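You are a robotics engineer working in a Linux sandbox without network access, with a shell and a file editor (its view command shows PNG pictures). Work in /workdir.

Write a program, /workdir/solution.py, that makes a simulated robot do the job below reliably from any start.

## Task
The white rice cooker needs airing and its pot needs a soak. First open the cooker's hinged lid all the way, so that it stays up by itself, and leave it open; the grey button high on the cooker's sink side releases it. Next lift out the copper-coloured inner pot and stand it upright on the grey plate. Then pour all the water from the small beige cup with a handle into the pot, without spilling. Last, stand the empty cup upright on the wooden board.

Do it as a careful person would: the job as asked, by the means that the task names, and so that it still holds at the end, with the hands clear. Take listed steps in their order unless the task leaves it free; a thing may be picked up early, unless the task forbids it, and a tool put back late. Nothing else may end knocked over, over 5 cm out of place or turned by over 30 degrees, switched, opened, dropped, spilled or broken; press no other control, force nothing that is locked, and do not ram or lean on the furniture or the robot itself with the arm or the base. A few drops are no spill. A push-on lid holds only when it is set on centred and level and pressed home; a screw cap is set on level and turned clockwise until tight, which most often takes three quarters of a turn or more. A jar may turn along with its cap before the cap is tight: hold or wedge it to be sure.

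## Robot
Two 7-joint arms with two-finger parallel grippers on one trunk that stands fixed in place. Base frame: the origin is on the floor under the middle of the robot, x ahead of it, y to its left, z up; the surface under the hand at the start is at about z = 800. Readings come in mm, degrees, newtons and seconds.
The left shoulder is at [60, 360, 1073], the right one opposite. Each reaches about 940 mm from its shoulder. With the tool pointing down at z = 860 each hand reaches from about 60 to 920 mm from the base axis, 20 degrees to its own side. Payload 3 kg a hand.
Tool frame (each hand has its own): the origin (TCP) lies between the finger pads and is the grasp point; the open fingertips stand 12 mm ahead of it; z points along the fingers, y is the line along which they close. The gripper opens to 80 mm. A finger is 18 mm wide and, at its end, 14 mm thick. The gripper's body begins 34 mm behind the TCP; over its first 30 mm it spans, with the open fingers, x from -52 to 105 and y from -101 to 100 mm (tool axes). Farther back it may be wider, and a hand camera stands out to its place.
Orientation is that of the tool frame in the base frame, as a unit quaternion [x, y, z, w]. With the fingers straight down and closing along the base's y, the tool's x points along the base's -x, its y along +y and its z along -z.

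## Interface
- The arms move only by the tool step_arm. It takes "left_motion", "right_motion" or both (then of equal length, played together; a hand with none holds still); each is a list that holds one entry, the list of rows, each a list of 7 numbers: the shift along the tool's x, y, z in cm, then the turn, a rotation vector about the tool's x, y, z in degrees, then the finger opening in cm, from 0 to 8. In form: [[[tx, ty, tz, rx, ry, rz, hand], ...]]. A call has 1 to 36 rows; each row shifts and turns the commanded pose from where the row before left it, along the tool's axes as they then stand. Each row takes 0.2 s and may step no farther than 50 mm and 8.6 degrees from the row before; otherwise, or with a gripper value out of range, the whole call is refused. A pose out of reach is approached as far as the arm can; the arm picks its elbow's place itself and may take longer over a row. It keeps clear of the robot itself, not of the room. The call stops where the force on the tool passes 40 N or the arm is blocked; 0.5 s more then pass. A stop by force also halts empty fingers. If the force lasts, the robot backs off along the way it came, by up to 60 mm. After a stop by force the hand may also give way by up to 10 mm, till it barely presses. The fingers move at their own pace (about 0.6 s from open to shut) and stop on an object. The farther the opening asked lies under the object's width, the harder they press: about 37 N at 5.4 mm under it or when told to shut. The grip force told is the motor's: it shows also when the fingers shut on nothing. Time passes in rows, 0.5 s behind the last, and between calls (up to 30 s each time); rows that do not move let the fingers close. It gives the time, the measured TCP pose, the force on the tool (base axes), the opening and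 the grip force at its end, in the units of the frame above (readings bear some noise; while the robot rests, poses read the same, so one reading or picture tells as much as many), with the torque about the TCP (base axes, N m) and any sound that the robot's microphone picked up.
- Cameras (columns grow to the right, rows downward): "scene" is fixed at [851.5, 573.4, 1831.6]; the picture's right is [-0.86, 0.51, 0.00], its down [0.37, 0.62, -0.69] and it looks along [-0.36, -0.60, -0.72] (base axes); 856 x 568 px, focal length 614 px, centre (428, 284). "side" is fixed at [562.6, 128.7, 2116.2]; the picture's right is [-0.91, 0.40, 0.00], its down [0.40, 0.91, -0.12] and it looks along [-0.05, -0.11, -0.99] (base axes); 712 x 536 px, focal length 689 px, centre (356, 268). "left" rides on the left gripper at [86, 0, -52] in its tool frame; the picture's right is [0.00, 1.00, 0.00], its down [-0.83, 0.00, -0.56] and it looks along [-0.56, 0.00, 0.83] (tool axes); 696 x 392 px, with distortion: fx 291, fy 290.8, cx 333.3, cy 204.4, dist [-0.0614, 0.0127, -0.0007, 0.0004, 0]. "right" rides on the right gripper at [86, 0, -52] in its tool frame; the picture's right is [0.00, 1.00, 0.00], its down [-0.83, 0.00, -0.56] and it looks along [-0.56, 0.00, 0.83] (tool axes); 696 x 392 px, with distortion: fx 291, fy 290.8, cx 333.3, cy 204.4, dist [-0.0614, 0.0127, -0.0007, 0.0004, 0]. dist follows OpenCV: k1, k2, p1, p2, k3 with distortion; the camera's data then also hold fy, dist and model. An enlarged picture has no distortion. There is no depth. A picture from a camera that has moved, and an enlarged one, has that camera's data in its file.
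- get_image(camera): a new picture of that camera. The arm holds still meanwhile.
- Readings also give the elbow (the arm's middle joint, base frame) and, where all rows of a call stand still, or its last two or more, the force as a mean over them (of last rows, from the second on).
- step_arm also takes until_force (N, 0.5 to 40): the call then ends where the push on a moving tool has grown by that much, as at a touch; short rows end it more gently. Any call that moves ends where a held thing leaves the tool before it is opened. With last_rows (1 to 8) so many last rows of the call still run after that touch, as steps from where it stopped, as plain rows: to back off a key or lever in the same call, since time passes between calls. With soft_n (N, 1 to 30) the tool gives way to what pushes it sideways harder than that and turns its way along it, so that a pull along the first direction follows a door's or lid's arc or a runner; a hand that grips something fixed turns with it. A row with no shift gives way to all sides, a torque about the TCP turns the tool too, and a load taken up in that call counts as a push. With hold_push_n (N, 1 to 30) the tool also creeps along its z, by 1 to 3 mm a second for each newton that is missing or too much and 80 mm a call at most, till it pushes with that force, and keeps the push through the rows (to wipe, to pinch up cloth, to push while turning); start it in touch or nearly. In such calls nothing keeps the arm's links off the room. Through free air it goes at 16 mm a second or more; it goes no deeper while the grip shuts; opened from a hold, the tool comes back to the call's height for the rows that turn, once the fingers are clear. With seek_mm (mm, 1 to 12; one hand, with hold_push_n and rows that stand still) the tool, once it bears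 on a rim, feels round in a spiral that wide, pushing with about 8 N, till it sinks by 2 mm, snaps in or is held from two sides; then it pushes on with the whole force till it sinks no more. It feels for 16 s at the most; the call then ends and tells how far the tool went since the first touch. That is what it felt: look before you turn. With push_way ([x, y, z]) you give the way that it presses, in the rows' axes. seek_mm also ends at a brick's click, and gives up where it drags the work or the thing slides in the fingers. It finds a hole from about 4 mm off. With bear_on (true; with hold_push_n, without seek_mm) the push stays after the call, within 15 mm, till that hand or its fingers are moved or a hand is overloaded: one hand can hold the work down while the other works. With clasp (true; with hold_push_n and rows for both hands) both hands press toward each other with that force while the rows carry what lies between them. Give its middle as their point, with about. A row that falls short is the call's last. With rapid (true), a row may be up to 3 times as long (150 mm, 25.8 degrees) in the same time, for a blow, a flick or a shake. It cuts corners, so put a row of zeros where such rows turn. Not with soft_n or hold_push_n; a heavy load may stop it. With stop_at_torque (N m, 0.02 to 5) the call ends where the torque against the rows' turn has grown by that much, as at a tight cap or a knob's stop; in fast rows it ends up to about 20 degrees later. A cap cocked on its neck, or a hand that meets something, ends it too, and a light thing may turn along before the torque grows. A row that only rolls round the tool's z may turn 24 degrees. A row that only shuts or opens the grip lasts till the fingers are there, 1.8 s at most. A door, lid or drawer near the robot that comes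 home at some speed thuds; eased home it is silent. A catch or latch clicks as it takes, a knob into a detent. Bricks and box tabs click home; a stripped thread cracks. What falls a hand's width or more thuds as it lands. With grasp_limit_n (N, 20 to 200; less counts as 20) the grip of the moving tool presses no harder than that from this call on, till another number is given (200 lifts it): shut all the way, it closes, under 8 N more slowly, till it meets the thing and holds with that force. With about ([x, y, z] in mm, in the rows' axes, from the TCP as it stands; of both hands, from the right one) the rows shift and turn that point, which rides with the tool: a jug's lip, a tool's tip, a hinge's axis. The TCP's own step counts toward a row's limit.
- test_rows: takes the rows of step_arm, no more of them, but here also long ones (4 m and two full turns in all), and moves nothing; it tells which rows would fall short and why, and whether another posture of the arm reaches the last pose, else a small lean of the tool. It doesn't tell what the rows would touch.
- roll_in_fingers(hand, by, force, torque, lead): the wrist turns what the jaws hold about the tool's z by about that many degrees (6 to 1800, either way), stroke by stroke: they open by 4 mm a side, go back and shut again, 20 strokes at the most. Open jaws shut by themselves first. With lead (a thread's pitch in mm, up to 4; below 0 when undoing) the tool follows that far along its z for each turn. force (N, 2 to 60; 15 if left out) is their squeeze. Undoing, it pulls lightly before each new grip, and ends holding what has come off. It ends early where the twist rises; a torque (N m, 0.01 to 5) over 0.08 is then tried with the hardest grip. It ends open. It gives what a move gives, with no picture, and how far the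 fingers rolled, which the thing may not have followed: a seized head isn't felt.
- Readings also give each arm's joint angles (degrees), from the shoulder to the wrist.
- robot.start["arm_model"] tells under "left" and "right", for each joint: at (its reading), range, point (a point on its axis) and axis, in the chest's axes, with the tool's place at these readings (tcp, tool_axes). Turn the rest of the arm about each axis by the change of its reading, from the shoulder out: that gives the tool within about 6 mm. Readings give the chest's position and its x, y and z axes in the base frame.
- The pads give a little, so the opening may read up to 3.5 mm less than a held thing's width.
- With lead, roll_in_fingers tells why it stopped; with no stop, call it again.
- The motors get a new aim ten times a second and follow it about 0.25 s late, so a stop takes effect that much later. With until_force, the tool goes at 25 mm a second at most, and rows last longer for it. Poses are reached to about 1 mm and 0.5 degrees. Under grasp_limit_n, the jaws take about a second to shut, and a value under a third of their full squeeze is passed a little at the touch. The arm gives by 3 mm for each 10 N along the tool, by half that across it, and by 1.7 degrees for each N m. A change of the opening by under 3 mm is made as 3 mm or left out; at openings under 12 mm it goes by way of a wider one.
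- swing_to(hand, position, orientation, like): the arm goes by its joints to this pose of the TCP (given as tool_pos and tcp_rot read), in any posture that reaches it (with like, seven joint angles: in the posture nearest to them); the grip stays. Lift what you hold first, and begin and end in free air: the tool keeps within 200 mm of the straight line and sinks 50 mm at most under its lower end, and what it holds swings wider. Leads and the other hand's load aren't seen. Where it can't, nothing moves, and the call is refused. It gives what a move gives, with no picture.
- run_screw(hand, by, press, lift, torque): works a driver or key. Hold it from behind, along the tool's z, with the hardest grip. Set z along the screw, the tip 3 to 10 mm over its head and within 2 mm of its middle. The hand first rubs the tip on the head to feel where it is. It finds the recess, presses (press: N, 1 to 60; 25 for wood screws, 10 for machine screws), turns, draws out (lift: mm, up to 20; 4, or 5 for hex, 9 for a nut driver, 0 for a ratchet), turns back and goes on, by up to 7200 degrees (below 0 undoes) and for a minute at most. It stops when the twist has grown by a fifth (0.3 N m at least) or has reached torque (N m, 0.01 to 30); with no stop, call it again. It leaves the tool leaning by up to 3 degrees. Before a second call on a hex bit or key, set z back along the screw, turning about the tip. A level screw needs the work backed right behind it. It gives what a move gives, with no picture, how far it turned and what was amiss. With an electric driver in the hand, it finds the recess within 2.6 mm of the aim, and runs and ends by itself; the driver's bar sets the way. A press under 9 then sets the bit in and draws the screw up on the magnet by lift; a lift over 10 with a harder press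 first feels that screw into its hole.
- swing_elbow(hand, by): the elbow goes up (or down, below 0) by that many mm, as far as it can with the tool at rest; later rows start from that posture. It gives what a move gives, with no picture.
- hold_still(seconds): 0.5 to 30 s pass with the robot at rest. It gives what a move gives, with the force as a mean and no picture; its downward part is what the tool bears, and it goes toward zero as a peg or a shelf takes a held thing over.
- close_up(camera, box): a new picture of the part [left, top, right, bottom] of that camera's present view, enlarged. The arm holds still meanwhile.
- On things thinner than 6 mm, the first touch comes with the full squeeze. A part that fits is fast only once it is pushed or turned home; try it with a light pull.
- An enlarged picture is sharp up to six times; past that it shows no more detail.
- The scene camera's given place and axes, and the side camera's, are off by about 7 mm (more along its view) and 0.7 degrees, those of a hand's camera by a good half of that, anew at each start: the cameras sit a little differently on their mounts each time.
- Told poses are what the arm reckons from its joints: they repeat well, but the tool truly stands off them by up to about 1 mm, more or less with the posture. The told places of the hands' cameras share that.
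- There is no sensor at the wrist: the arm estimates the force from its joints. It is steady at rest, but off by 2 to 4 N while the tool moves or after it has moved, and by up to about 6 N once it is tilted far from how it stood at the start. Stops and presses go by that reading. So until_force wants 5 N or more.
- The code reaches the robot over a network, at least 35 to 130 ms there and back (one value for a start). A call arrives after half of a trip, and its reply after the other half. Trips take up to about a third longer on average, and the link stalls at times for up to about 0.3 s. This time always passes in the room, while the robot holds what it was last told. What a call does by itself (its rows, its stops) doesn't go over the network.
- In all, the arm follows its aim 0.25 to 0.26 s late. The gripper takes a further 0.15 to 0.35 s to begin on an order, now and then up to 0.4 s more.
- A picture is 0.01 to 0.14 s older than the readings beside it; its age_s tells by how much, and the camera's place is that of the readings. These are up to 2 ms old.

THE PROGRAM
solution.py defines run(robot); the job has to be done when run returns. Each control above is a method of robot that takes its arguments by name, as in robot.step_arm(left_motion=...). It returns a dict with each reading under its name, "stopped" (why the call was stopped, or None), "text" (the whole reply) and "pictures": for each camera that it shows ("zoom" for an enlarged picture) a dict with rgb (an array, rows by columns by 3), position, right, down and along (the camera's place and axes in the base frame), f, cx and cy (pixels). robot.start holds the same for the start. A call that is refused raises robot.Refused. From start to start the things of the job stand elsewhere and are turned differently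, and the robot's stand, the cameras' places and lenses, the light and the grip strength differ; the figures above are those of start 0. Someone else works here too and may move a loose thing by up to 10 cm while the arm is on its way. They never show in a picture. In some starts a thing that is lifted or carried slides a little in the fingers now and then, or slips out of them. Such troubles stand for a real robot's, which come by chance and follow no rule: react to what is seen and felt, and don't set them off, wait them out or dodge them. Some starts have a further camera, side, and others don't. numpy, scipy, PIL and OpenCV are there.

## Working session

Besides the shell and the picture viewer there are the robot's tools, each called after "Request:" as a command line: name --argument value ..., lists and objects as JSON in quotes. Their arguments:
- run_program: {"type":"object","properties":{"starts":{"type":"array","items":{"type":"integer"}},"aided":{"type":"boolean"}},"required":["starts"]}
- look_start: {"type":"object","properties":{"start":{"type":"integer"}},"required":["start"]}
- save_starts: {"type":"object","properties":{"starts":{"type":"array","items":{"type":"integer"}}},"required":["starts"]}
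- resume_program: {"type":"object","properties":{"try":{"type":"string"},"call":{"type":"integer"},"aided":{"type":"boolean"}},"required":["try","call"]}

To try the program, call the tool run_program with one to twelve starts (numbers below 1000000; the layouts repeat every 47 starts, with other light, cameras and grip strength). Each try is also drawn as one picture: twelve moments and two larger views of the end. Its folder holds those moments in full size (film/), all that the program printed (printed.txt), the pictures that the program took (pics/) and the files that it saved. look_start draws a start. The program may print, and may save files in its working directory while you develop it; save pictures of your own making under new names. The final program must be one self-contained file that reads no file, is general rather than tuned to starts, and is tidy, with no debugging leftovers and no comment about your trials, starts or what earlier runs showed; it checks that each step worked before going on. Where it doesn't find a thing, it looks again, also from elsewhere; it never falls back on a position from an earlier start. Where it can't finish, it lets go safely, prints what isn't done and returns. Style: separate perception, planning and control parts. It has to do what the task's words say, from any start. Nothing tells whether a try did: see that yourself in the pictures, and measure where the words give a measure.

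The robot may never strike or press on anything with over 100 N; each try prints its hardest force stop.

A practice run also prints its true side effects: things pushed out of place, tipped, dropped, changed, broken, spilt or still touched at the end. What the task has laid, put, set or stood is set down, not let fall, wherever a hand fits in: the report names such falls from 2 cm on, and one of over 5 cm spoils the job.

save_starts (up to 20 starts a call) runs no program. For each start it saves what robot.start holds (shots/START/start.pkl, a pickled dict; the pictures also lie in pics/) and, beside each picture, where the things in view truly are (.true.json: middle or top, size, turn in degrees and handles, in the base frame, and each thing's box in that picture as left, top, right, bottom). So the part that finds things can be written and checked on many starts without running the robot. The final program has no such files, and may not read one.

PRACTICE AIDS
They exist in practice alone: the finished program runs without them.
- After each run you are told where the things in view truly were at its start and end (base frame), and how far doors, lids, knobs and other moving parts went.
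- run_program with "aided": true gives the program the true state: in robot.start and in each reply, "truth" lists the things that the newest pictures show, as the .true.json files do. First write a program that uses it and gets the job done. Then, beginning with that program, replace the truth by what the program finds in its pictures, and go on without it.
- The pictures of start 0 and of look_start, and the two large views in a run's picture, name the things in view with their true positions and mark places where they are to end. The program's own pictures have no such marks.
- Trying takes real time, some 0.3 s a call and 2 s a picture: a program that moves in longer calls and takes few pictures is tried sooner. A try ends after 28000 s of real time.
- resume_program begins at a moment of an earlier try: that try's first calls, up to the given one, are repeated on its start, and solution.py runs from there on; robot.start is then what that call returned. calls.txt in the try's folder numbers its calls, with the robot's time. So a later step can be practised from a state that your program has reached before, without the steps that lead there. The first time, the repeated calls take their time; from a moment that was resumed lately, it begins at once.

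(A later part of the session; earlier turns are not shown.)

```bash
cd /workdir && cat src/b_see.py
```

```text
# ======================================================================================
# Perception
# ======================================================================================
Outline = namedtuple("Outline", "points tangents")
Lens = namedtuple("Lens", "cast shift turn")         # a hand camera's colour cast and mount error
Cooker = namedtuple("Cooker", "centre front")        # front: bearing of the button's side
Pot = namedtuple("Pot", "rim axis")
Cup = namedtuple("Cup", "rim handle")                # handle: its bearing
DBG = []


def circle(centre, radius, count=72, axis=UP):
    around = np.arange(count) * 360.0 / count
    tilt = swing(UP, axis)
    return Outline(centre + radius * heading(around) @ tilt.T, heading(around + 90) @ tilt.T)


def segments(ends, count=8):
    steps = np.linspace(0.12, 0.88, count)[:, None]
    ends = np.asarray(ends, float)
    return Outline(np.vstack([a + steps * (b - a) for a, b in ends]),
                   np.repeat(unit(ends[:, 1] - ends[:, 0]), count, axis=0))


def joined(*outlines):
    return Outline(*(np.vstack(part) for part in zip(*outlines)))


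class View:
    """A picture, as brightness, yellowness and redness, with its camera's corrected place."""

    def __init__(self, picture, lens=None):
        told = np.column_stack([picture["right"], picture["down"], picture["along"]])
        self.place = np.asarray(picture["position"], float)
        self.axes = told
        if lens:
            self.place = self.place + told @ lens.shift
            self.axes = told @ lens.turn
        self.focal = np.array([picture["f"], picture.get("fy", picture["f"])], float)
        self.middle = np.array([picture["cx"], picture["cy"]], float)
        self.distortion = np.asarray(picture.get("dist", np.zeros(5)), float)
        rgb = cv2.GaussianBlur(np.asarray(picture["rgb"], np.float32), (0, 0), 0.8)
        red, green, blue = np.log(rgb + 12).transpose(2, 0, 1)
        self.colour = np.dstack([(red + green + blue) / 3, (red + green) / 2 - blue, red - green])
        self.size = np.array(rgb.shape[1::-1])
        self.cast = lens.cast if lens else self._cast()
        self.colour -= self.cast

    def _cast(self):
        """The colour that white things have in this picture."""
        pixels = self.colour.reshape(-1, 3)
        bright = pixels[pixels[:, 0] > np.percentile(pixels[:, 0], 75)]
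        cast = np.median(bright, axis=0)
        for spread in (0.2, 0.1, 0.06):
            near = np.abs(bright[:, 1:] - cast[1:]).max(axis=1) < spread
            cast = np.median(bright[near], axis=0) if near.any() else cast
        return cast

    def project(self, points):
        """Pixels of points; NaN for those that lie behind the camera or far to its side."""
        local = (points - self.place) @ self.axes
        depth = np.where(local[..., 2] > 0.5 * np.hypot(local[..., 0], local[..., 1]), local[..., 2], np.nan)
        x, y = local[..., 0] / depth, local[..., 1] / depth
        k1, k2, p1, p2, k3 = self.distortion
        r2 = x * x + y * y
        radial = 1 + r2 * (k1 + r2 * (k2 + r2 * k3))
        bent = np.stack([x * radial + 2 * p1 * x * y + p2 * (r2 + 2 * x * x),
                         y * radial + 2 * p2 * x * y + p1 * (r2 + 2 * y * y)], axis=-1)
        return bent * self.focal + self.middle

    def sample(self, pixels):
        """Colours at pixels; NaN outside the picture."""
        flat = np.nan_to_num(pixels, nan=-9.0).astype(np.float32).reshape(-1, 2)
        grid = np.pad(flat, ((0, -len(flat) % 1024), (0, 0))).reshape(-1, 1024, 2)
        colours = cv2.remap(self.colour, grid, None, cv2.INTER_LINEAR, borderValue=(np.nan,) * 3)
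        return colours.reshape(-1, 3)[:len(flat)].reshape(*pixels.shape[:-1], 3)

    def colours(self, points):
        return self.sample(self.project(points))

    def normals(self, outline):
        """Pixels of an outline and its normals there; outward for a circle seen from above."""
        pixels = self.project(outline.points)
        along = unit(self.project(outline.points + 0.5 * outline.tangents) - pixels)
        return pixels, np.stack([-along[..., 1], along[..., 0]], axis=-1)

    def contrast(self, pixels, normals, sign=0):
        """Colour step across edges; with a sign, only brightness that rises (or falls) outward."""
        step = np.nan_to_num(self.sample(pixels + 1.2 * normals) - self.sample(pixels - 1.2 * normals))
        if np.any(sign):
            return np.maximum(sign * step[..., 0], 0)
        return np.sqrt((step ** 2) @ np.array([1.0, 2.0, 2.0], np.float32))


def level_grid(centre, reach, step):
    """Points (rows along x, columns along y) on the level of centre."""
    reach_x, reach_y = np.broadcast_to(reach, 2)
    x, y = np.meshgrid(np.arange(-reach_x, reach_x + 0.1, step), np.arange(-reach_y, reach_y + 0.1, step),
                       indexing="ij")
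    return centre + np.stack([x, y, np.zeros_like(x)], axis=-1)


def edge_scores(view, outline, shifts, full, sign=0):
    """For each shift of the outline, the share of it that lies on edges with a contrast of full."""
    shifts = shifts.reshape(-1, 1, 3)
    scores = [np.minimum(view.contrast(*view.normals(Outline(outline.points + part, outline.tangents)), sign),
                         full).mean(axis=1) / full
              for part in np.array_split(shifts, 1 + len(shifts) // 2000)]
    return np.concatenate(scores)


def best_shift(view, outline, shifts, full, sign=0):
    scores = edge_scores(view, outline, shifts, full, sign)
    return shifts.reshape(-1, 3)[np.argmax(scores)], float(scores.max())


def fit_outline(view, shape, guess, spread, reaches, full, sign=0):
    """Fit shape(parameters) to the picture's edges, looking ever less far (pixels) beside it.

    Gives the parameters and the share of the outline that then lies on an edge.
    """
    guess = np.asarray(guess, float)
    found = guess
    for reach in reaches:
        pixels, normals = view.normals(shape(found))
        offsets = np.arange(-reach, reach + 0.01, 0.25)[:, None, None]
        profile = view.contrast(pixels + offsets * normals, normals, sign)
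        peak, strength = profile.argmax(axis=0), profile.max(axis=0)
        seen = (strength > 0.3 * full) & (peak > 0) & (peak < len(offsets) - 1)
        if seen.sum() < 8:
            return found, 0.0
        edge = (pixels + offsets[peak, 0] * normals)[seen]
        weight = np.minimum(strength[seen] / full, 1.0)

        def misfit(values):
            gap = np.nan_to_num(((view.project(shape(values).points[seen]) - edge) * normals[seen]).sum(axis=1))
            scale = max(0.5, reach / 4)
            softened = np.sign(gap) * scale * np.sqrt(np.log1p((gap / scale) ** 2))
            return np.concatenate([weight * softened, (values - guess) / spread])

        found = least_squares(misfit, found, x_scale=spread, max_nfev=25).x
    gap = ((view.project(shape(found).points[seen]) - edge) * normals[seen]).sum(axis=1)
    return found, float(weight[np.abs(gap) < 1.0].sum() / len(pixels))


FINGER_EDGES = np.array([            # of one finger, in the tool frame, y counted from its pad's face
    [[8.75, 8.95, 10.6], [8.75, 9.15, -4.5]],
    [[8.75, 7.5, -5.0], [-8.75, 7.8, -4.7]],
    [[-8.75, 7.8, -4.35], [-8.75, 0.5, -4.25]],
    [[8.75, 0.0, 10.55], [8.75, 9.0, 10.7]],
    [[8.75, 14.05, 10.6], [8.75, 14.25, -3.5]],
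    [[8.75, 15.1, -4.0], [10.0, 26.5, -22.8]],
    [[-8.75, 7.55, -5.0], [-10.0, 14.3, -16.4]]])


def calibrate(view, opening):
    """The mount error of a hand's camera, from where its picture shows the fingers."""
    finger = FINGER_EDGES + [0, opening / 2, 0]
    ends = (np.vstack([finger, finger * [1, -1, 1]]) - CAMERA_PLACE) @ CAMERA_AXES

    def shape(error):
        seen_from_lens = (ends - error[:3]) @ Rotation.from_rotvec(np.radians(error[3:])).as_matrix()
        return segments(view.place + seen_from_lens @ view.axes.T)

    steps = np.arange(-9, 9.1, 0.75)
    shifts = np.stack(np.meshgrid(steps, steps, np.arange(-13, 13.1, 1.3)), axis=-1) @ view.axes.T
    shift, _ = best_shift(view, shape(np.zeros(6)), shifts, 0.5)
    error, share = fit_outline(view, shape, [*(-shift @ view.axes), 0, 0, 0], [4, 4, 4, 0.1, 0.1, 0.1], (3, 2), 0.2)
    if share < 0.4:
        return None
    return Lens(view.cast, error[:3], Rotation.from_rotvec(np.radians(error[3:])).as_matrix())


def silhouette(view, points, count=80):
    """The outline that a convex body with these points on it has in a view."""
    rays = (points - view.place) @ view.axes
    flat = rays[:, :2] / np.maximum(rays[:, 2:], 1.0)
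    loop = cv2.convexHull((flat * 1000).astype(np.float32), returnPoints=False).ravel()
    loop = np.append(loop, loop[0])
    run = np.concatenate([[0], np.cumsum(np.linalg.norm(np.diff(flat[loop], axis=0), axis=1))])
    stations = np.linspace(0, run[-1], count, endpoint=False)
    on_loop = np.column_stack([np.interp(stations, run, points[loop, k]) for k in range(3)])
    piece = np.searchsorted(run, stations, side="right") - 1
    return Outline(on_loop, unit(points[loop[piece + 1]] - points[loop[piece]]))


def moved(outline, pivot, x, y, yaw):
    """An outline turned about the upright through pivot, and shifted."""
    spin = turn(UP, yaw)
    return Outline((outline.points - pivot) @ spin.T + pivot + [x, y, 0], outline.tangents @ spin.T)


def on_cooker(cooker, points):
    """Base-frame places of points given as (across, toward the front, height) on the cooker."""
    return at_height(cooker.centre, 0) + np.asarray(points, float) @ turn(UP, cooker.front - 90).T


def lid_ring(scale, z):
    around = heading(np.arange(0, 360, 5.0))[:, :2]
    ring = scale * np.array(LID_HALF) * np.sign(around) * np.abs(around) ** 0.6
    return np.column_stack([ring, np.full(len(ring), z)])


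SHUT_LID = np.vstack([lid_ring(*ring) for ring in ((1.0, 992), (0.985, 1020), (0.93, 1032), (0.75, 1040))])


def find_cooker(view):
    """The shut cooker: a wide white patch with the lid's outline."""
    grid = level_grid(np.array([800.0, 50.0, 1030.0]), (400, 600), 8)
    colours = np.nan_to_num(view.colours(grid), nan=-1.0)
    white = np.minimum(colours[..., 0], 0.1) - 2 * np.abs(colours[..., 1:]).sum(axis=-1)
    white = cv2.blur(np.maximum(white, -0.6), (25, 21))
    guess = grid[np.unravel_index(white.argmax(), white.shape)]
    shifts = level_grid(np.zeros(3), 48, 4)
    options = []
    for front in range(42, 140, 6):                  # the sink, and so the button, is on the robot's left
        outline = silhouette(view, on_cooker(Cooker(guess, front), SHUT_LID))
        shift, score = best_shift(view, outline, shifts, 0.2)
        options.append((score, front, guess + shift))
    _, front, centre = max(options, key=lambda option: option[0])
    outline = silhouette(view, on_cooker(Cooker(centre, front), SHUT_LID))
    (x, y, yaw), share = fit_outline(view, lambda v: moved(outline, centre, *v), [0, 0, 0], [10, 10, 5], (4, 2), 0.12)
    return Cooker(at_height(centre + [x, y, 0], DECK_Z), front + yaw) if share > 0.45 else None


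def find_front(view, cooker):
    """The cooker, placed exactly by its button and by the dark panel below it."""
    def outlines(front):
        here = Cooker(cooker.centre, front)
        panel = segments(on_cooker(here, [[[-48.5, 143.5, 855], [-48.5, 143.5, 930]],
                                          [[-48.5, 143.5, 930], [48.5, 143.5, 930]],
                                          [[48.5, 143.5, 930], [48.5, 143.5, 855]]]), 14)
        button = segments(on_cooker(here, [[[-19.5, 147, 953], [-19.5, 147, 972]],
                                           [[-19.5, 144, 972.5], [19.5, 144, 972.5]],
                                           [[19.5, 147, 972], [19.5, 147, 953]],
                                           [[19.5, 149, 953], [-19.5, 149, 953]]]), 6)
        return panel, button

    shifts = level_grid(np.zeros(3), 40, 1.25)
    options = [(*best_shift(view, joined(*outlines(front)), shifts, 0.25), front)
               for front in cooker.front + np.arange(-8, 8.1, 4)]
    shift, _, front = max(options, key=lambda option: option[1])
    panel, button = outlines(front)
    pivot = on_cooker(Cooker(cooker.centre, front), [0, BUTTON_OUT, 0])
    found, share = fit_outline(view, lambda v: moved(joined(panel, button), pivot, *v), [*shift[:2], 0],
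                               [5, 5, 3], (3, 2), 0.15)
    button_seen = edge_scores(view, moved(button, pivot, *found), np.zeros(3), 0.06)[0]
    if share < 0.45 or button_seen < 0.4:
        return None
    front += found[2]
    return Cooker(at_height(pivot + [*found[:2], 0] - BUTTON_OUT * heading(front), DECK_Z), front)


def find_lid_angle(view, cooker):
    """How far the lid stands open, by the dark ring on its white underside; None if that is not seen."""
    hinge, play = on_cooker(cooker, HINGE), level_grid(np.zeros(3), 4, 1)
    options = []
    for angle in np.arange(40.0, 95.0):
        spin = turn(heading(cooker.front - 90), angle)
        ring = circle(hinge + spin @ (on_cooker(cooker, [0, 0, LID_FACE_Z]) - hinge), LID_RING_R, 72, -spin @ UP)
        options.append((best_shift(view, ring, play, 0.3, 1)[1], float(angle)))
    score, angle = max(options)
    DBG.append(score)
    return angle if score > 0.4 else None


def find_circle(view, near, radius, reach, full, sign=0):
    """The middle of the best level circle at the height of near, and the share of it that shows."""
    for step in (max(1.0, reach / 40), 1.0):
        shift, _ = best_shift(view, circle(near, radius, 48), level_grid(np.zeros(3), reach, step), full, sign)
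        near, reach = near + shift, 2 * step
    found, share = fit_outline(view, lambda v: circle(near + [*v, 0], radius), [0, 0], [5, 5], (3, 1.5), full, sign)
    return near + [*found, 0], share


def fit_pot(view, pot, spread):
    """The pot's rim and axis, refined from a close guess; None unless a dark mouth shows there."""
    def pose(v):
        return Pot(pot.rim + v[:3], unit(pot.axis + np.radians([*v[3:], 0])))

    found, share = fit_outline(view, lambda v: circle(pose(v).rim, POT_R, 96, pose(v).axis), np.zeros(5),
                               spread, (5, 3, 1.5), 0.3, 1)
    pot = pose(found)
    mouth = view.colours(np.vstack([circle(pot.rim, r, 36, pot.axis).points for r in (75, 92)]))[:, 0]
    mouth = mouth[np.isfinite(mouth)]
    return pot if share > 0.25 and len(mouth) > 20 and np.median(mouth) < -0.8 else None


def find_resting_pot(view, near, reach):
    """The pot that stands about level with its rim about at the height of near."""
    rim, _ = find_circle(view, near, POT_R, reach, 0.6, 1)
    return fit_pot(view, Pot(rim, UP), [5, 5, 1, 1, 1])


def find_seated_pot(view, cooker, reach):
    """The pot in the cooker, seen from above: unlike the empty cooker it has a dark floor."""
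    pot = find_resting_pot(view, at_height(cooker.centre, SEATED_RIM_Z), reach)
    if pot is None:
        return None
    floor = view.colours(level_grid(pot.rim - (POT_HEIGHT - 5) * UP, 45, 5))[..., 0]
    DBG.append(np.mean(floor > -0.8))
    return Pot(at_height(pot.rim, SEATED_RIM_Z), UP) if np.mean(floor > -0.8) < 0.15 else None


def find_held_pot(view, pot, held_at):
    """The pot that hangs from one point of its rim, and may have swung or slid there."""
    slides = np.arange(-12, 6.1, 1.5)[:, None] * UP
    options = []
    for lean in level_grid(np.zeros(3), 12, 1.5).reshape(-1, 3):
        axis = unit(pot.axis + np.radians(lean))
        rim = held_at + swing(pot.axis, axis) @ (pot.rim - held_at)
        slide, score = best_shift(view, circle(rim, POT_R, 48, axis), slides, 0.6, 1)
        options.append((score, Pot(rim + slide, axis)))
    return fit_pot(view, max(options, key=lambda option: option[0])[1], [3, 3, 3, 3, 3])


def grey(colours):
    return (np.abs(colours[..., 1:] + [0.02, 0.01]).max(axis=-1) < 0.07) & (np.abs(colours[..., 0] + 0.75) < 0.6)


def find_plate(view, near, reach):
    """The plate's middle: a circle of its size that is grey inside, as far as the pot does not hide it."""
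    grid = level_grid(at_height(near, PLATE_Z), reach, 4).reshape(-1, 3)
    inside = np.vstack([circle(np.zeros(3), radius, 16).points for radius in (45, 88)])
    scores = edge_scores(view, circle(np.zeros(3), PLATE_R, 48), grid, 0.12)
    best = np.argsort(-scores)[:600]
    scores = scores[best] * grey(view.colours(grid[best, None] + inside)).mean(axis=1)
    centre, share = find_circle(view, grid[best[scores.argmax()]], PLATE_R, 6, 0.12)
    colours = view.colours(centre + inside)
    plain = grey(colours).mean()
    hidden = (brown(colours) | (colours[:, 0] < -1.35)).mean()
    DBG.append((share, plain, hidden))
    return centre if share > 0.3 and plain > 0.4 and plain + hidden > 0.85 and share > 0.55 * plain else None


def find_plate_under(view, pot):
    """The middle of the plate that the pot stands on, from the part of its edge that shows."""
    centre, share = find_circle(view, at_height(pot.rim, PLATE_Z), PLATE_R, 60, 0.12)
    toward = bearing(view.place - centre)
    border = view.colours(centre + (PLATE_R - 4) * heading(toward + np.arange(-70, 71, 5.0)))
    DBG.append((share, np.mean(np.abs(border[:, 1:]).max(axis=1) < 0.12)))
    return centre if share > 0.25 and np.mean(np.abs(border[:, 1:]).max(axis=1) < 0.12) > 0.6 else None


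def beige(colours):
    """How much each colour is that of the cup, from 0 to 1."""
    brightness, yellow, red = np.moveaxis(np.nan_to_num(colours), -1, 0)
    return np.clip((yellow - 0.02) / 0.06, 0, 1) * (yellow < 0.3) * (np.abs(red - 0.04) < 0.1) * (brightness > -1.4)


def cup_outline(view, rim):
    """Both edges of the cup's rim, and its two sides as this view shows them."""
    toward = bearing(view.place - rim)
    height = view.place[2] - rim[2]
    sight = (CUP_R + height * (CUP_R - CUP_FOOT_R) / CUP_HEIGHT) / max(level_distance(view.place, rim), 1.0)
    parts = [circle(rim, CUP_R, 48), circle(rim, CUP_MOUTH_R, 24)]
    if sight < 0.8:
        sides = heading(toward + np.degrees(np.arccos(sight)) * np.array([1, -1]))
        parts.append(segments([[rim + CUP_R * side, rim + CUP_FOOT_R * side - CUP_HEIGHT * UP] for side in sides]))
    return joined(*parts)


def find_cup(view, near, reach):
    """The upright cup whose rim is about at the height of near: a beige ring, and where its handle points."""
    grid = level_grid(near, reach, 4).reshape(-1, 1, 3)
    ring = circle(np.zeros(3), CUP_R - 2.5, 24).points
    outside = circle(np.zeros(3), CUP_R + 16, 24).points
    scores = (beige(view.colours(grid + ring)).mean(axis=1) - 0.5 * beige(view.colours(grid + outside)).mean(axis=1)
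              + 0.7 * edge_scores(view, circle(np.zeros(3), CUP_R, 24), grid, 0.15))
    options = []
    for _ in range(4):
        guess = grid[scores.argmax(), 0]
        scores[np.linalg.norm(grid[:, 0] - guess, axis=1) < 40] = -1
        for spread, step in ((24, 2.0), (3, 0.5)):
            shift, score = best_shift(view, cup_outline(view, guess), level_grid(np.zeros(3), spread, step), 0.2)
            guess = guess + shift
        options.append((score, beige(view.colours(guess + ring)).mean(), guess))
    score, colour, rim = max(options, key=lambda option: option[0] * option[1])
    DBG.append([(o[0], o[1]) for o in sorted(options, key=lambda option: -option[0] * option[1])[:2]])
    return Cup(rim, find_handle(view, rim)) if score > 0.4 and colour > 0.5 else None


def find_handle(view, rim):
    ways = np.arange(0, 360, 2.0)
    loop = np.array([[44, -7], [50, -8], [56, -12], [60, -18], [62, -26]])
    handles = rim + heading(ways)[:, None] * loop[:, :1] + UP * loop[:, 1:]
    beside = 11 * heading(ways + 90)[:, None]
    stands_out = (2 * beige(view.colours(handles)) - beige(view.colours(handles + beside))
                  - beige(view.colours(handles - beside))).mean(axis=1)
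    stands_out = sum(np.roll(stands_out, k) for k in range(-2, 3)) / 10
    DBG.append(stands_out.max())
    return float(ways[stands_out.argmax()]) if stands_out.max() > 0.25 else None


def holds_water(view, cup):
    """Whether a cup, seen from above, shows a pale surface where its shaded floor would be."""
    middle = view.colours(level_grid(cup.rim - 55 * UP, 9, 2))[..., 0]
    rim = view.colours(circle(cup.rim, CUP_R - 1.7).points)[:, 0]
    return bool(np.nanmedian(middle) > np.nanmedian(rim) - 0.35)


def brown(colours):
    colours = np.nan_to_num(colours)
    return (colours[..., 1] > 0.14) & (colours[..., 2] > 0.085) & (colours[..., 0] < -0.2)


def find_board(view, near, reach, hiders):
    """The board's middle: a brown rectangle of its size, as far as it shows past the balls in hiders."""
    step, border = 4.0, 16.0
    span = step * np.ceil((np.hypot(*BOARD_SIZE) / 2 + border) / step)
    grid = level_grid(at_height(near, BOARD_Z), np.add(reach, span), step)
    colours = view.colours(grid)
    seen = np.isfinite(colours[..., 0]) & (sight_gaps(view.place, grid, hiders) > 0)
    wood, other = (np.float32(seen & part) for part in (brown(colours), ~brown(colours)))
    patch = level_grid(np.zeros(3), span, step)
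    options = []
    for yaw in range(0, 180, 3):
        out = (np.abs(patch @ turn(UP, yaw))[..., :2] - np.array(BOARD_SIZE) / 2).max(axis=-1)
        inside, around = np.float32(out < 0), np.float32((out >= 0) & (out < border))
        match = cv2.matchTemplate(wood - 0.6 * other, inside - 2 * around, cv2.TM_CCORR) / inside.sum()
        places = grid[len(patch) // 2:, len(patch) // 2:][:match.shape[0], :match.shape[1]]
        match -= np.linalg.norm(places - at_height(near, BOARD_Z), axis=-1) / 4000
        row, column = np.unravel_index(match.argmax(), match.shape)
        window = np.s_[row:row + len(patch), column:column + len(patch)]
        options.append((match[row, column], places[row, column], (wood[window] * inside).sum() / inside.sum(),
                        (other[window] * inside).sum() / inside.sum(), (wood[window] * around).sum() / around.sum()))
    _, centre, on_it, missing, beside = max(options, key=lambda option: option[0])
    DBG.append((on_it, missing, beside))
    return centre if on_it > 0.3 and missing < 0.3 * on_it and beside < 0.15 else None
```

```bash
cd /workdir && cat src/c_plan.py
```

```text
# ======================================================================================
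# Planning
# ======================================================================================
class ArmModel:
    """One arm's kinematics, for many postures at once. Joint angles are in radians."""

    def __init__(self, start, side):
        model = start["arm_model"][side]
        chest, axes = np.array(start["chest position"]), np.array(start["chest axes"])
        self.zero = np.radians(model["at"])
        self.low, self.high = np.radians(model["range"]).T
        self.points = chest + np.array(model["point"]) @ axes
        self.axes = unit(np.array(model["axis"]) @ axes)
        tool_axes = np.array(model["tool_axes"]) @ axes
        self.tool = Pose(chest + np.array(model["tcp"]) @ axes, frame(tool_axes[2], tool_axes[0]))
        self.shoulder = self.points[0]

    def forward(self, q):
        """Tool poses, and each joint's point and axis."""
        R, t = np.eye(3)[None].repeat(len(q), axis=0), np.zeros((len(q), 3))
        points, axes = [], []
        for point, axis, angle in zip(self.points, self.axes, (q - self.zero).T):
            points.append(R @ point + t)
            axes.append(R @ axis)
            cross = np.cross(np.eye(3), axis)
            angle = angle[:, None, None]
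            R = R @ (np.eye(3) + np.sin(angle) * cross + (1 - np.cos(angle)) * (cross @ cross))
            t = points[-1] - R @ point
        return Pose(R @ self.tool.p + t, R @ self.tool.R), np.stack(points, axis=1), np.stack(axes, axis=1)

    def solve(self, q, goal, rounds):
        """Postures near q that reach the goals, and how far they miss."""
        for _ in range(rounds + 1):
            tool, points, axes = self.forward(q)
            error = np.hstack([(goal.p - tool.p) / 300,
                               Rotation.from_matrix(goal.R @ tool.R.transpose(0, 2, 1)).as_rotvec()])
            rates = np.concatenate([np.cross(axes, tool.p[:, None] - points) / 300, axes], axis=2)
            inverse = rates @ np.linalg.inv(rates.transpose(0, 2, 1) @ rates + 1e-3 * np.eye(6))
            relax = -0.03 * (2 * (q - self.low) / (self.high - self.low) - 1) ** 9
            error_left = error - np.einsum("nj,njk->nk", relax, rates)
            step = relax + np.einsum("njk,nk->nj", inverse, error_left)
            q = np.clip(q + step / np.maximum(1, np.abs(step).max(axis=1, keepdims=True) / 0.3), self.low, self.high)
        return q, np.linalg.norm(error, axis=1)

    def natural(self, goal):
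        """Elbow-up postures that reach the goals, and how far they miss."""
        q = np.tile(np.radians([0.0, 0, 0, 100, 0, 80, -45]), (len(goal.p), 1))
        q[:, 0] = np.radians(bearing(goal.p - 200 * goal.R[..., 2] - self.shoulder)) * np.sign(self.axes[0, 2])
        tool, _, axes = self.forward(q)
        rest = Rotation.from_matrix(goal.R @ tool.R.transpose(0, 2, 1)).as_rotvec()
        q[:, 6] += (rest * axes[:, 6]).sum(axis=1)
        return self.solve(np.clip(q, self.low, self.high), goal, 25)

    def strain(self, q, miss):
        """The cost of postures: near joint limits, stretched, twisted or short of the goal."""
        room = np.degrees(np.minimum(q - self.low, self.high - q))
        near_limit = np.maximum(0, 1 - room / [35, 25, 35, 20, 35, 25, 30]) ** 2
        stretched = np.maximum(0, 1 - (np.degrees(q[:, 3]) - 27) / 30) ** 2
        twisted = 0.1 * q[:, 2] ** 2 + 0.04 * q[:, 4] ** 2
        return near_limit.sum(axis=1) + stretched + twisted + np.minimum(300 * np.maximum(0, miss - 0.004), 30)


def box_points(x, y, z):
    return np.stack(np.meshgrid(x, y, z), axis=-1).reshape(-1, 3)


FINGER_POINTS = box_points([-9, 9], [-54, 0, 54], [FINGERTIP, -15])
PALM_POINTS = np.vstack([box_points([-30, 30], [-101, -50, 0, 50, 101], [-34, -95]),
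                         box_points([-52], [-20, 20], [-34, -70]),
                         box_points([65, 110], [-22, 22], [-35, -85]),
                         box_points([-45, 45], [-45, 45], [-140])])
HAND_POINTS = np.vstack([FINGER_POINTS, PALM_POINTS])
LINK_R = 85.0


class Room:
    """What an arm has to keep off: upright cylinders, the clutter at the counter's back, the other arm."""

    def __init__(self, cylinders, clutter, other_arm):
        self.cylinders = np.array(cylinders, float).reshape(-1, 4)       # x, y, radius, top
        self.clutter, self.other_arm = clutter, other_arm

    def clearance(self, points):
        x, y, z = np.moveaxis(points, -1, 0)
        gap = z - COUNTER_Z
        for cx, cy, radius, top in self.cylinders:
            gap = np.minimum(gap, np.maximum(np.hypot(x - cx, y - cy) - radius, z - top))
        front, side, top = self.clutter
        gap = np.minimum(gap, np.maximum(np.maximum(front - x, y - side), z - top))
        for ball in self.other_arm:
            gap = np.minimum(gap, np.linalg.norm(points - ball[:3], axis=-1) - ball[3])
        return gap


def arm_balls(model, q):
    """Balls (x, y, z, radius) that cover an arm."""
    tool, points, _ = model.forward(q[None])
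    shoulder, elbow, wrist, flange = points[0, [0, 3, 4, 6]]
    links = [shoulder - 170 * UP, shoulder, (shoulder + elbow) / 2, elbow, (elbow + wrist) / 2, wrist, flange]
    palm = tool.p[0] + np.array([[0, -65, -62], [0, 0, -62], [0, 65, -62], [80, 0, -60], [0, 0, -25]]) @ tool.R[0].T
    return [(*p, LINK_R) for p in links] + [(*p, 45) for p in palm]


def cooker_cylinders(cooker, lid_open):
    body = [(*on_cooker(cooker, [0, n, 0])[:2], 125, DECK_Z if lid_open else 1042) for n in (-25, 25)]
    lid = [(*on_cooker(cooker, [u, -152, 0])[:2], 36, 1262) for u in (-85, -30, 30, 85)]
    return body + lid


def stacked(poses):
    return Pose(np.array([pose.p for pose in poses]), np.array([pose.R for pose in poses]))


class Planner:
    """Ranks poses and paths for one arm, from where that arm now is."""

    def __init__(self, model, joints, pose, room):
        self.model, self.joints, self.pose, self.room = model, joints, pose, room

    def _cost(self, q, miss, goal, body, margin):
        _, joints, _ = self.model.forward(q)
        hand = self.room.clearance(goal.p[:, None] + body @ goal.R.transpose(0, 2, 1)).min(axis=1)
        links = np.stack([joints[:, 3], (joints[:, 3] + joints[:, 4]) / 2, joints[:, 4]], axis=1)
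        gap = np.minimum(hand, self.room.clearance(links).min(axis=1) - LINK_R)
        return self.model.strain(q, miss) + 4 * np.clip(1 - gap / margin, 0, 3) ** 2

    def pose_costs(self, poses, body=HAND_POINTS, margin=50):
        goal = stacked(poses)
        return self._cost(*self.model.natural(goal), goal, body, margin)

    def path_costs(self, paths, body=HAND_POINTS, margin=50):
        """Costs of equally long paths that begin at the present pose."""
        q = np.tile(self.joints, (len(paths), 1))
        costs, effort = [], 0
        for stage in zip(*paths):
            goal, before = stacked(stage), q
            q, miss = self.model.solve(q, goal, 3)
            costs.append(self._cost(q, miss, goal, body, margin))
            effort += np.linalg.norm(q - before, axis=1)
        return np.max(costs, axis=0) + np.mean(costs, axis=0) + 0.5 * costs[-1] + 0.06 * effort

    def routes(self, goal):
        """Paths for the empty hand to a pose, the best first."""
        start = self.pose
        tilt = swing(start.R[:, 2], goal.R[:, 2])
        rest = (tilt @ start.R).T @ goal.R
        roll = np.degrees(np.arctan2(rest[1, 0], rest[0, 0]))
        lean = Rotation.from_matrix(tilt).as_rotvec()
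        paths = []
        for height, back in ((0, 0), (1100, 0), (1220, 0), (1340, 0), (1220, 120), (1340, 160)):
            a, b = (at_height(p, max(p[2], height)) for p in (start.p, goal.p))
            for twist in (roll, roll - np.copysign(360, roll)):
                across = [Pose(a + t * (b - a) - back * np.sin(np.pi * t) * heading(0),
                               Rotation.from_rotvec(t * lean).as_matrix() @ start.R @ turn(UP, t * twist))
                          for t in np.linspace(0, 1, 19)]
                paths.append([Pose((start.p + a) / 2, start.R), *across, Pose((b + goal.p) / 2, goal.R), goal])
        return ranked(paths, self.path_costs(paths))

    def looks(self, target, distance, bearings, elevations):
        """Poses from which the camera looks at the target, the best first."""
        poses, extra = [], []
        for rank, elevation in enumerate(elevations):
            for side in bearings:
                way = np.cos(np.radians(elevation)) * heading(side) + np.sin(np.radians(elevation)) * UP
                for roll in range(0, 360, 30):
                    poses.append(camera_pose(target + distance * way, -way, side, roll))
                    gap, angle = pose_gap(self.pose, poses[-1])
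                    extra.append(0.15 * rank + gap / 3000 + angle / 600)
        return ranked(poses, self.pose_costs(poses) + extra)

    def carries(self, anchor, stations, yaw):
        """Paths that take a held thing's anchor through the stations and turn it about the upright."""
        corners = np.array([anchor, *stations])
        run = np.concatenate([[0], np.cumsum(np.linalg.norm(np.diff(corners, axis=0), axis=1) + 1e-6)])
        along = np.sort(np.concatenate([run[1:], np.linspace(0, run[-1], 17)[1:-1]]))
        places = np.column_stack([np.interp(along, run, corners[:, k]) for k in range(3)])
        return [[shifted(turned(self.pose, anchor, turn(UP, angle * s / run[-1])), place - anchor)
                 for s, place in zip(along, places)]
                for angle in (wrap(yaw), wrap(yaw) - np.copysign(360, wrap(yaw)))]


def ranked(options, costs):
    return [options[k] for k in np.argsort(costs)]


def camera_pose(place, along, top, roll=0):
    """The tool pose that puts the camera at place; unrolled, its picture's top is toward that bearing."""
    down = frame(along, -heading(top))[:, 0]
    axes = np.column_stack([np.cross(down, along), down, along]) @ turn(UP, roll + 1e-9)
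    R = axes @ CAMERA_AXES.T
    R = frame(R[:, 2], R[:, 0])
    return Pose(place - R @ CAMERA_PLACE, R)


def survey_pose(side):
    """High over its side of the counter, with the camera straight down."""
    return camera_pose(np.array([410.0, 260.0 if side == "left" else -260.0, 1400.0]), -UP, 180)


def pitched(toward, pitch):
    return np.cos(np.radians(pitch)) * heading(toward) - np.sin(np.radians(pitch)) * UP


def front_view_pose(cooker):
    return Pose(on_cooker(cooker, [0, 300, 1050]), frame(pitched(cooker.front + 180, 20), UP))


def button_pose(cooker, gap):
    """The shut fingertips at this distance before the button."""
    R = frame(pitched(cooker.front + 180, 10), UP)
    return Pose(on_cooker(cooker, [0, BUTTON_OUT + gap, BUTTON_Z]) - FINGERTIP * R[:, 2], R)


def rim_pose(pot, side, radius, height):
    """The fingers astride the pot's rim at that bearing from its middle, along the pot's axis."""
    tilt = swing(UP, pot.axis)
    return Pose(pot.rim + tilt @ (radius * heading(side) + height * UP), tilt @ frame(-UP, heading(side - 90)))


def flange_pose(pot, side, radius, height):
    """The fingers above and below the pot's flange, coming from that bearing."""
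    place = pot.rim + swing(UP, pot.axis) @ (radius * heading(side)) + height * UP
    return Pose(place, frame(pitched(side + 180, 25), heading(side - 90)))


def held_points(pose, outlines):
    """The hand and what it holds, as points in the tool frame."""
    return np.vstack([HAND_POINTS] + [(outline.points - pose.p) @ pose.R for outline in outlines])


def pot_points(pose, pot):
    return held_points(pose, [circle(pot.rim - depth * pot.axis, radius, 12, pot.axis)
                              for depth, radius in ((0, POT_R), (POT_HEIGHT, 85))])


def plan_pot_carry(planner, pot, cooker, plate, height):
    """Paths that take the lifted pot off the cooker and hold its rim at that height over the plate."""
    clear = on_cooker(cooker, [-255, 25, pot.rim[2]])
    stations = [clear, at_height(clear + 0.4 * (plate - clear), height), at_height(plate, height)]
    if level_distance(pot.rim, cooker.centre) > 200:
        stations = [at_height(pot.rim, height), (pot.rim + plate) / 2 * [1, 1, 0] + height * UP, stations[-1]]
    paths = [path + [shifted(path[-1], (STANDING_RIM_Z + 40 - height) * UP)]
             for yaw in range(0, 360, 15) for path in planner.carries(pot.rim, stations, yaw)]
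    hides = [0.3 * max(0, np.cos(np.radians(bearing(path[-1].p - plate) + 100))) for path in paths]
    costs = planner.path_costs(paths, pot_points(planner.pose, pot), 25) + hides
    return [path[:-1] for path in ranked(paths, costs)]


CUP_LEAN, CUP_GRIP_DEPTH = 30.0, 15.0


def cup_pose(rim, yaw):
    """The fingers on both sides of an upright cup, leaning toward that bearing, the camera behind."""
    R = frame(pitched(yaw, 90 - CUP_LEAN), -heading(yaw))
    return Pose(rim - CUP_GRIP_DEPTH * UP - 4 * R[:, 2], R)


def cup_in_hand(pose):
    """Where a cup's rim is in a hand that took it by cup_pose, and that hand's yaw."""
    grip = cup_pose(np.zeros(3), 0)
    return pose.p - pose.R @ grip.R.T @ grip.p, float(bearing(pose.R[:, 1]) - 90)


def plan_cup_grasps(planner, cup, hover):
    """Yaws at which the hand can take the cup without meeting its handle, the best first."""
    off_handle = [sign * angle for sign in (1, -1) for angle in (0, 12, 24, 36, 48, 132, 144, 156, 168, 180)]
    yaws = [cup.handle + angle for angle in off_handle]
    extra = [0.25 * (abs(angle) < 30) + 0.1 * (40 < abs(angle) < 140) for angle in off_handle]
    low, high = (planner.pose_costs([cup_pose(cup.rim + lift * UP, yaw) for yaw in yaws], margin=20)
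                 for lift in (0, hover))
    return ranked(yaws, low + high + extra)


def cup_points(handle):
    """The foot and the handle of a held cup, in the tool frame; handle is its bearing from the hand's yaw."""
    loop = np.array([[55, -7], [HANDLE_R, -20], [HANDLE_R, -42], [55, -57]])
    points = np.vstack([circle(-CUP_HEIGHT * UP, CUP_FOOT_R, 12).points, loop[:, :1] * heading(handle) + loop[:, 1:] * UP])
    grip = cup_pose(np.zeros(3), 0)
    return (points - grip.p) @ grip.R


def tipping(pot, offset, yaw, toward, handle):
    """Poses that tip the held cup toward a bearing, its lip as low over the pot's mouth as is safe."""
    upright = cup_pose(-CUP_R * heading(toward), yaw)          # its lip lies on the origin
    lip, cup = offset + 15 * heading(toward), cup_points(handle)
    poses = []
    for tilt in POUR_TILTS:
        pose = shifted(turned(upright, np.zeros(3), turn(heading(toward + 90), tilt)), lip)
        x, y, z = (pose.p + cup @ pose.R.T).T
        may_dip = 2.5 * np.maximum(0, POT_MOUTH_R - 20 - np.hypot(x, y))
        rise = max(25, (14 - may_dip - z).max(), 22 - (pose.p + PALM_POINTS @ pose.R.T)[:, 2].min())
        poses.append(shifted(pose, pot.rim + rise * UP))
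    return poses


POUR_TILTS = np.arange(0.0, 111.0, 10.0)
Pour = namedtuple("Pour", "carry tipping yaw toward offset")


def plan_pours(planner, pot, handle, height):
    """Ways to bring the held cup over the pot and tip it out, the best first."""
    rim, held_yaw = cup_in_hand(planner.pose)
    nearer = heading(bearing(planner.model.shoulder - pot.rim))
    pours, extra = [], []
    for yaw in range(0, 360, 20):
        for aside, offset in ((0, 0), (40, 0), (-40, 0), (40, 25), (-40, 25)):
            poses = tipping(pot, offset * nearer, yaw, yaw + aside, handle)
            above = at_height(cup_in_hand(poses[0])[0], height)
            for carry in planner.carries(rim, [at_height(rim, height), above], yaw - held_yaw):
                pours.append(Pour(carry, poses, yaw, yaw + aside, offset * nearer))
                extra.append(0.4 * bool(aside) + 0.6 * bool(offset))
    return ranked(pours, planner.path_costs([pour.carry + pour.tipping for pour in pours], PALM_POINTS, 20) + extra)


def plan_cup_carry(planner, spot, height):
    """Paths that bring the held cup upright over the spot where it is to stand, the best first."""
    rim, _ = cup_in_hand(planner.pose)
    paths = [path + [shifted(path[-1], (spot[2] + CUP_HEIGHT - height) * UP)]
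             for yaw in range(0, 360, 15)
             for path in planner.carries(rim, [at_height(rim, height), at_height(spot, height)], yaw)]
    return [path[:-1] for path in ranked(paths, planner.path_costs(paths, margin=30))]
```

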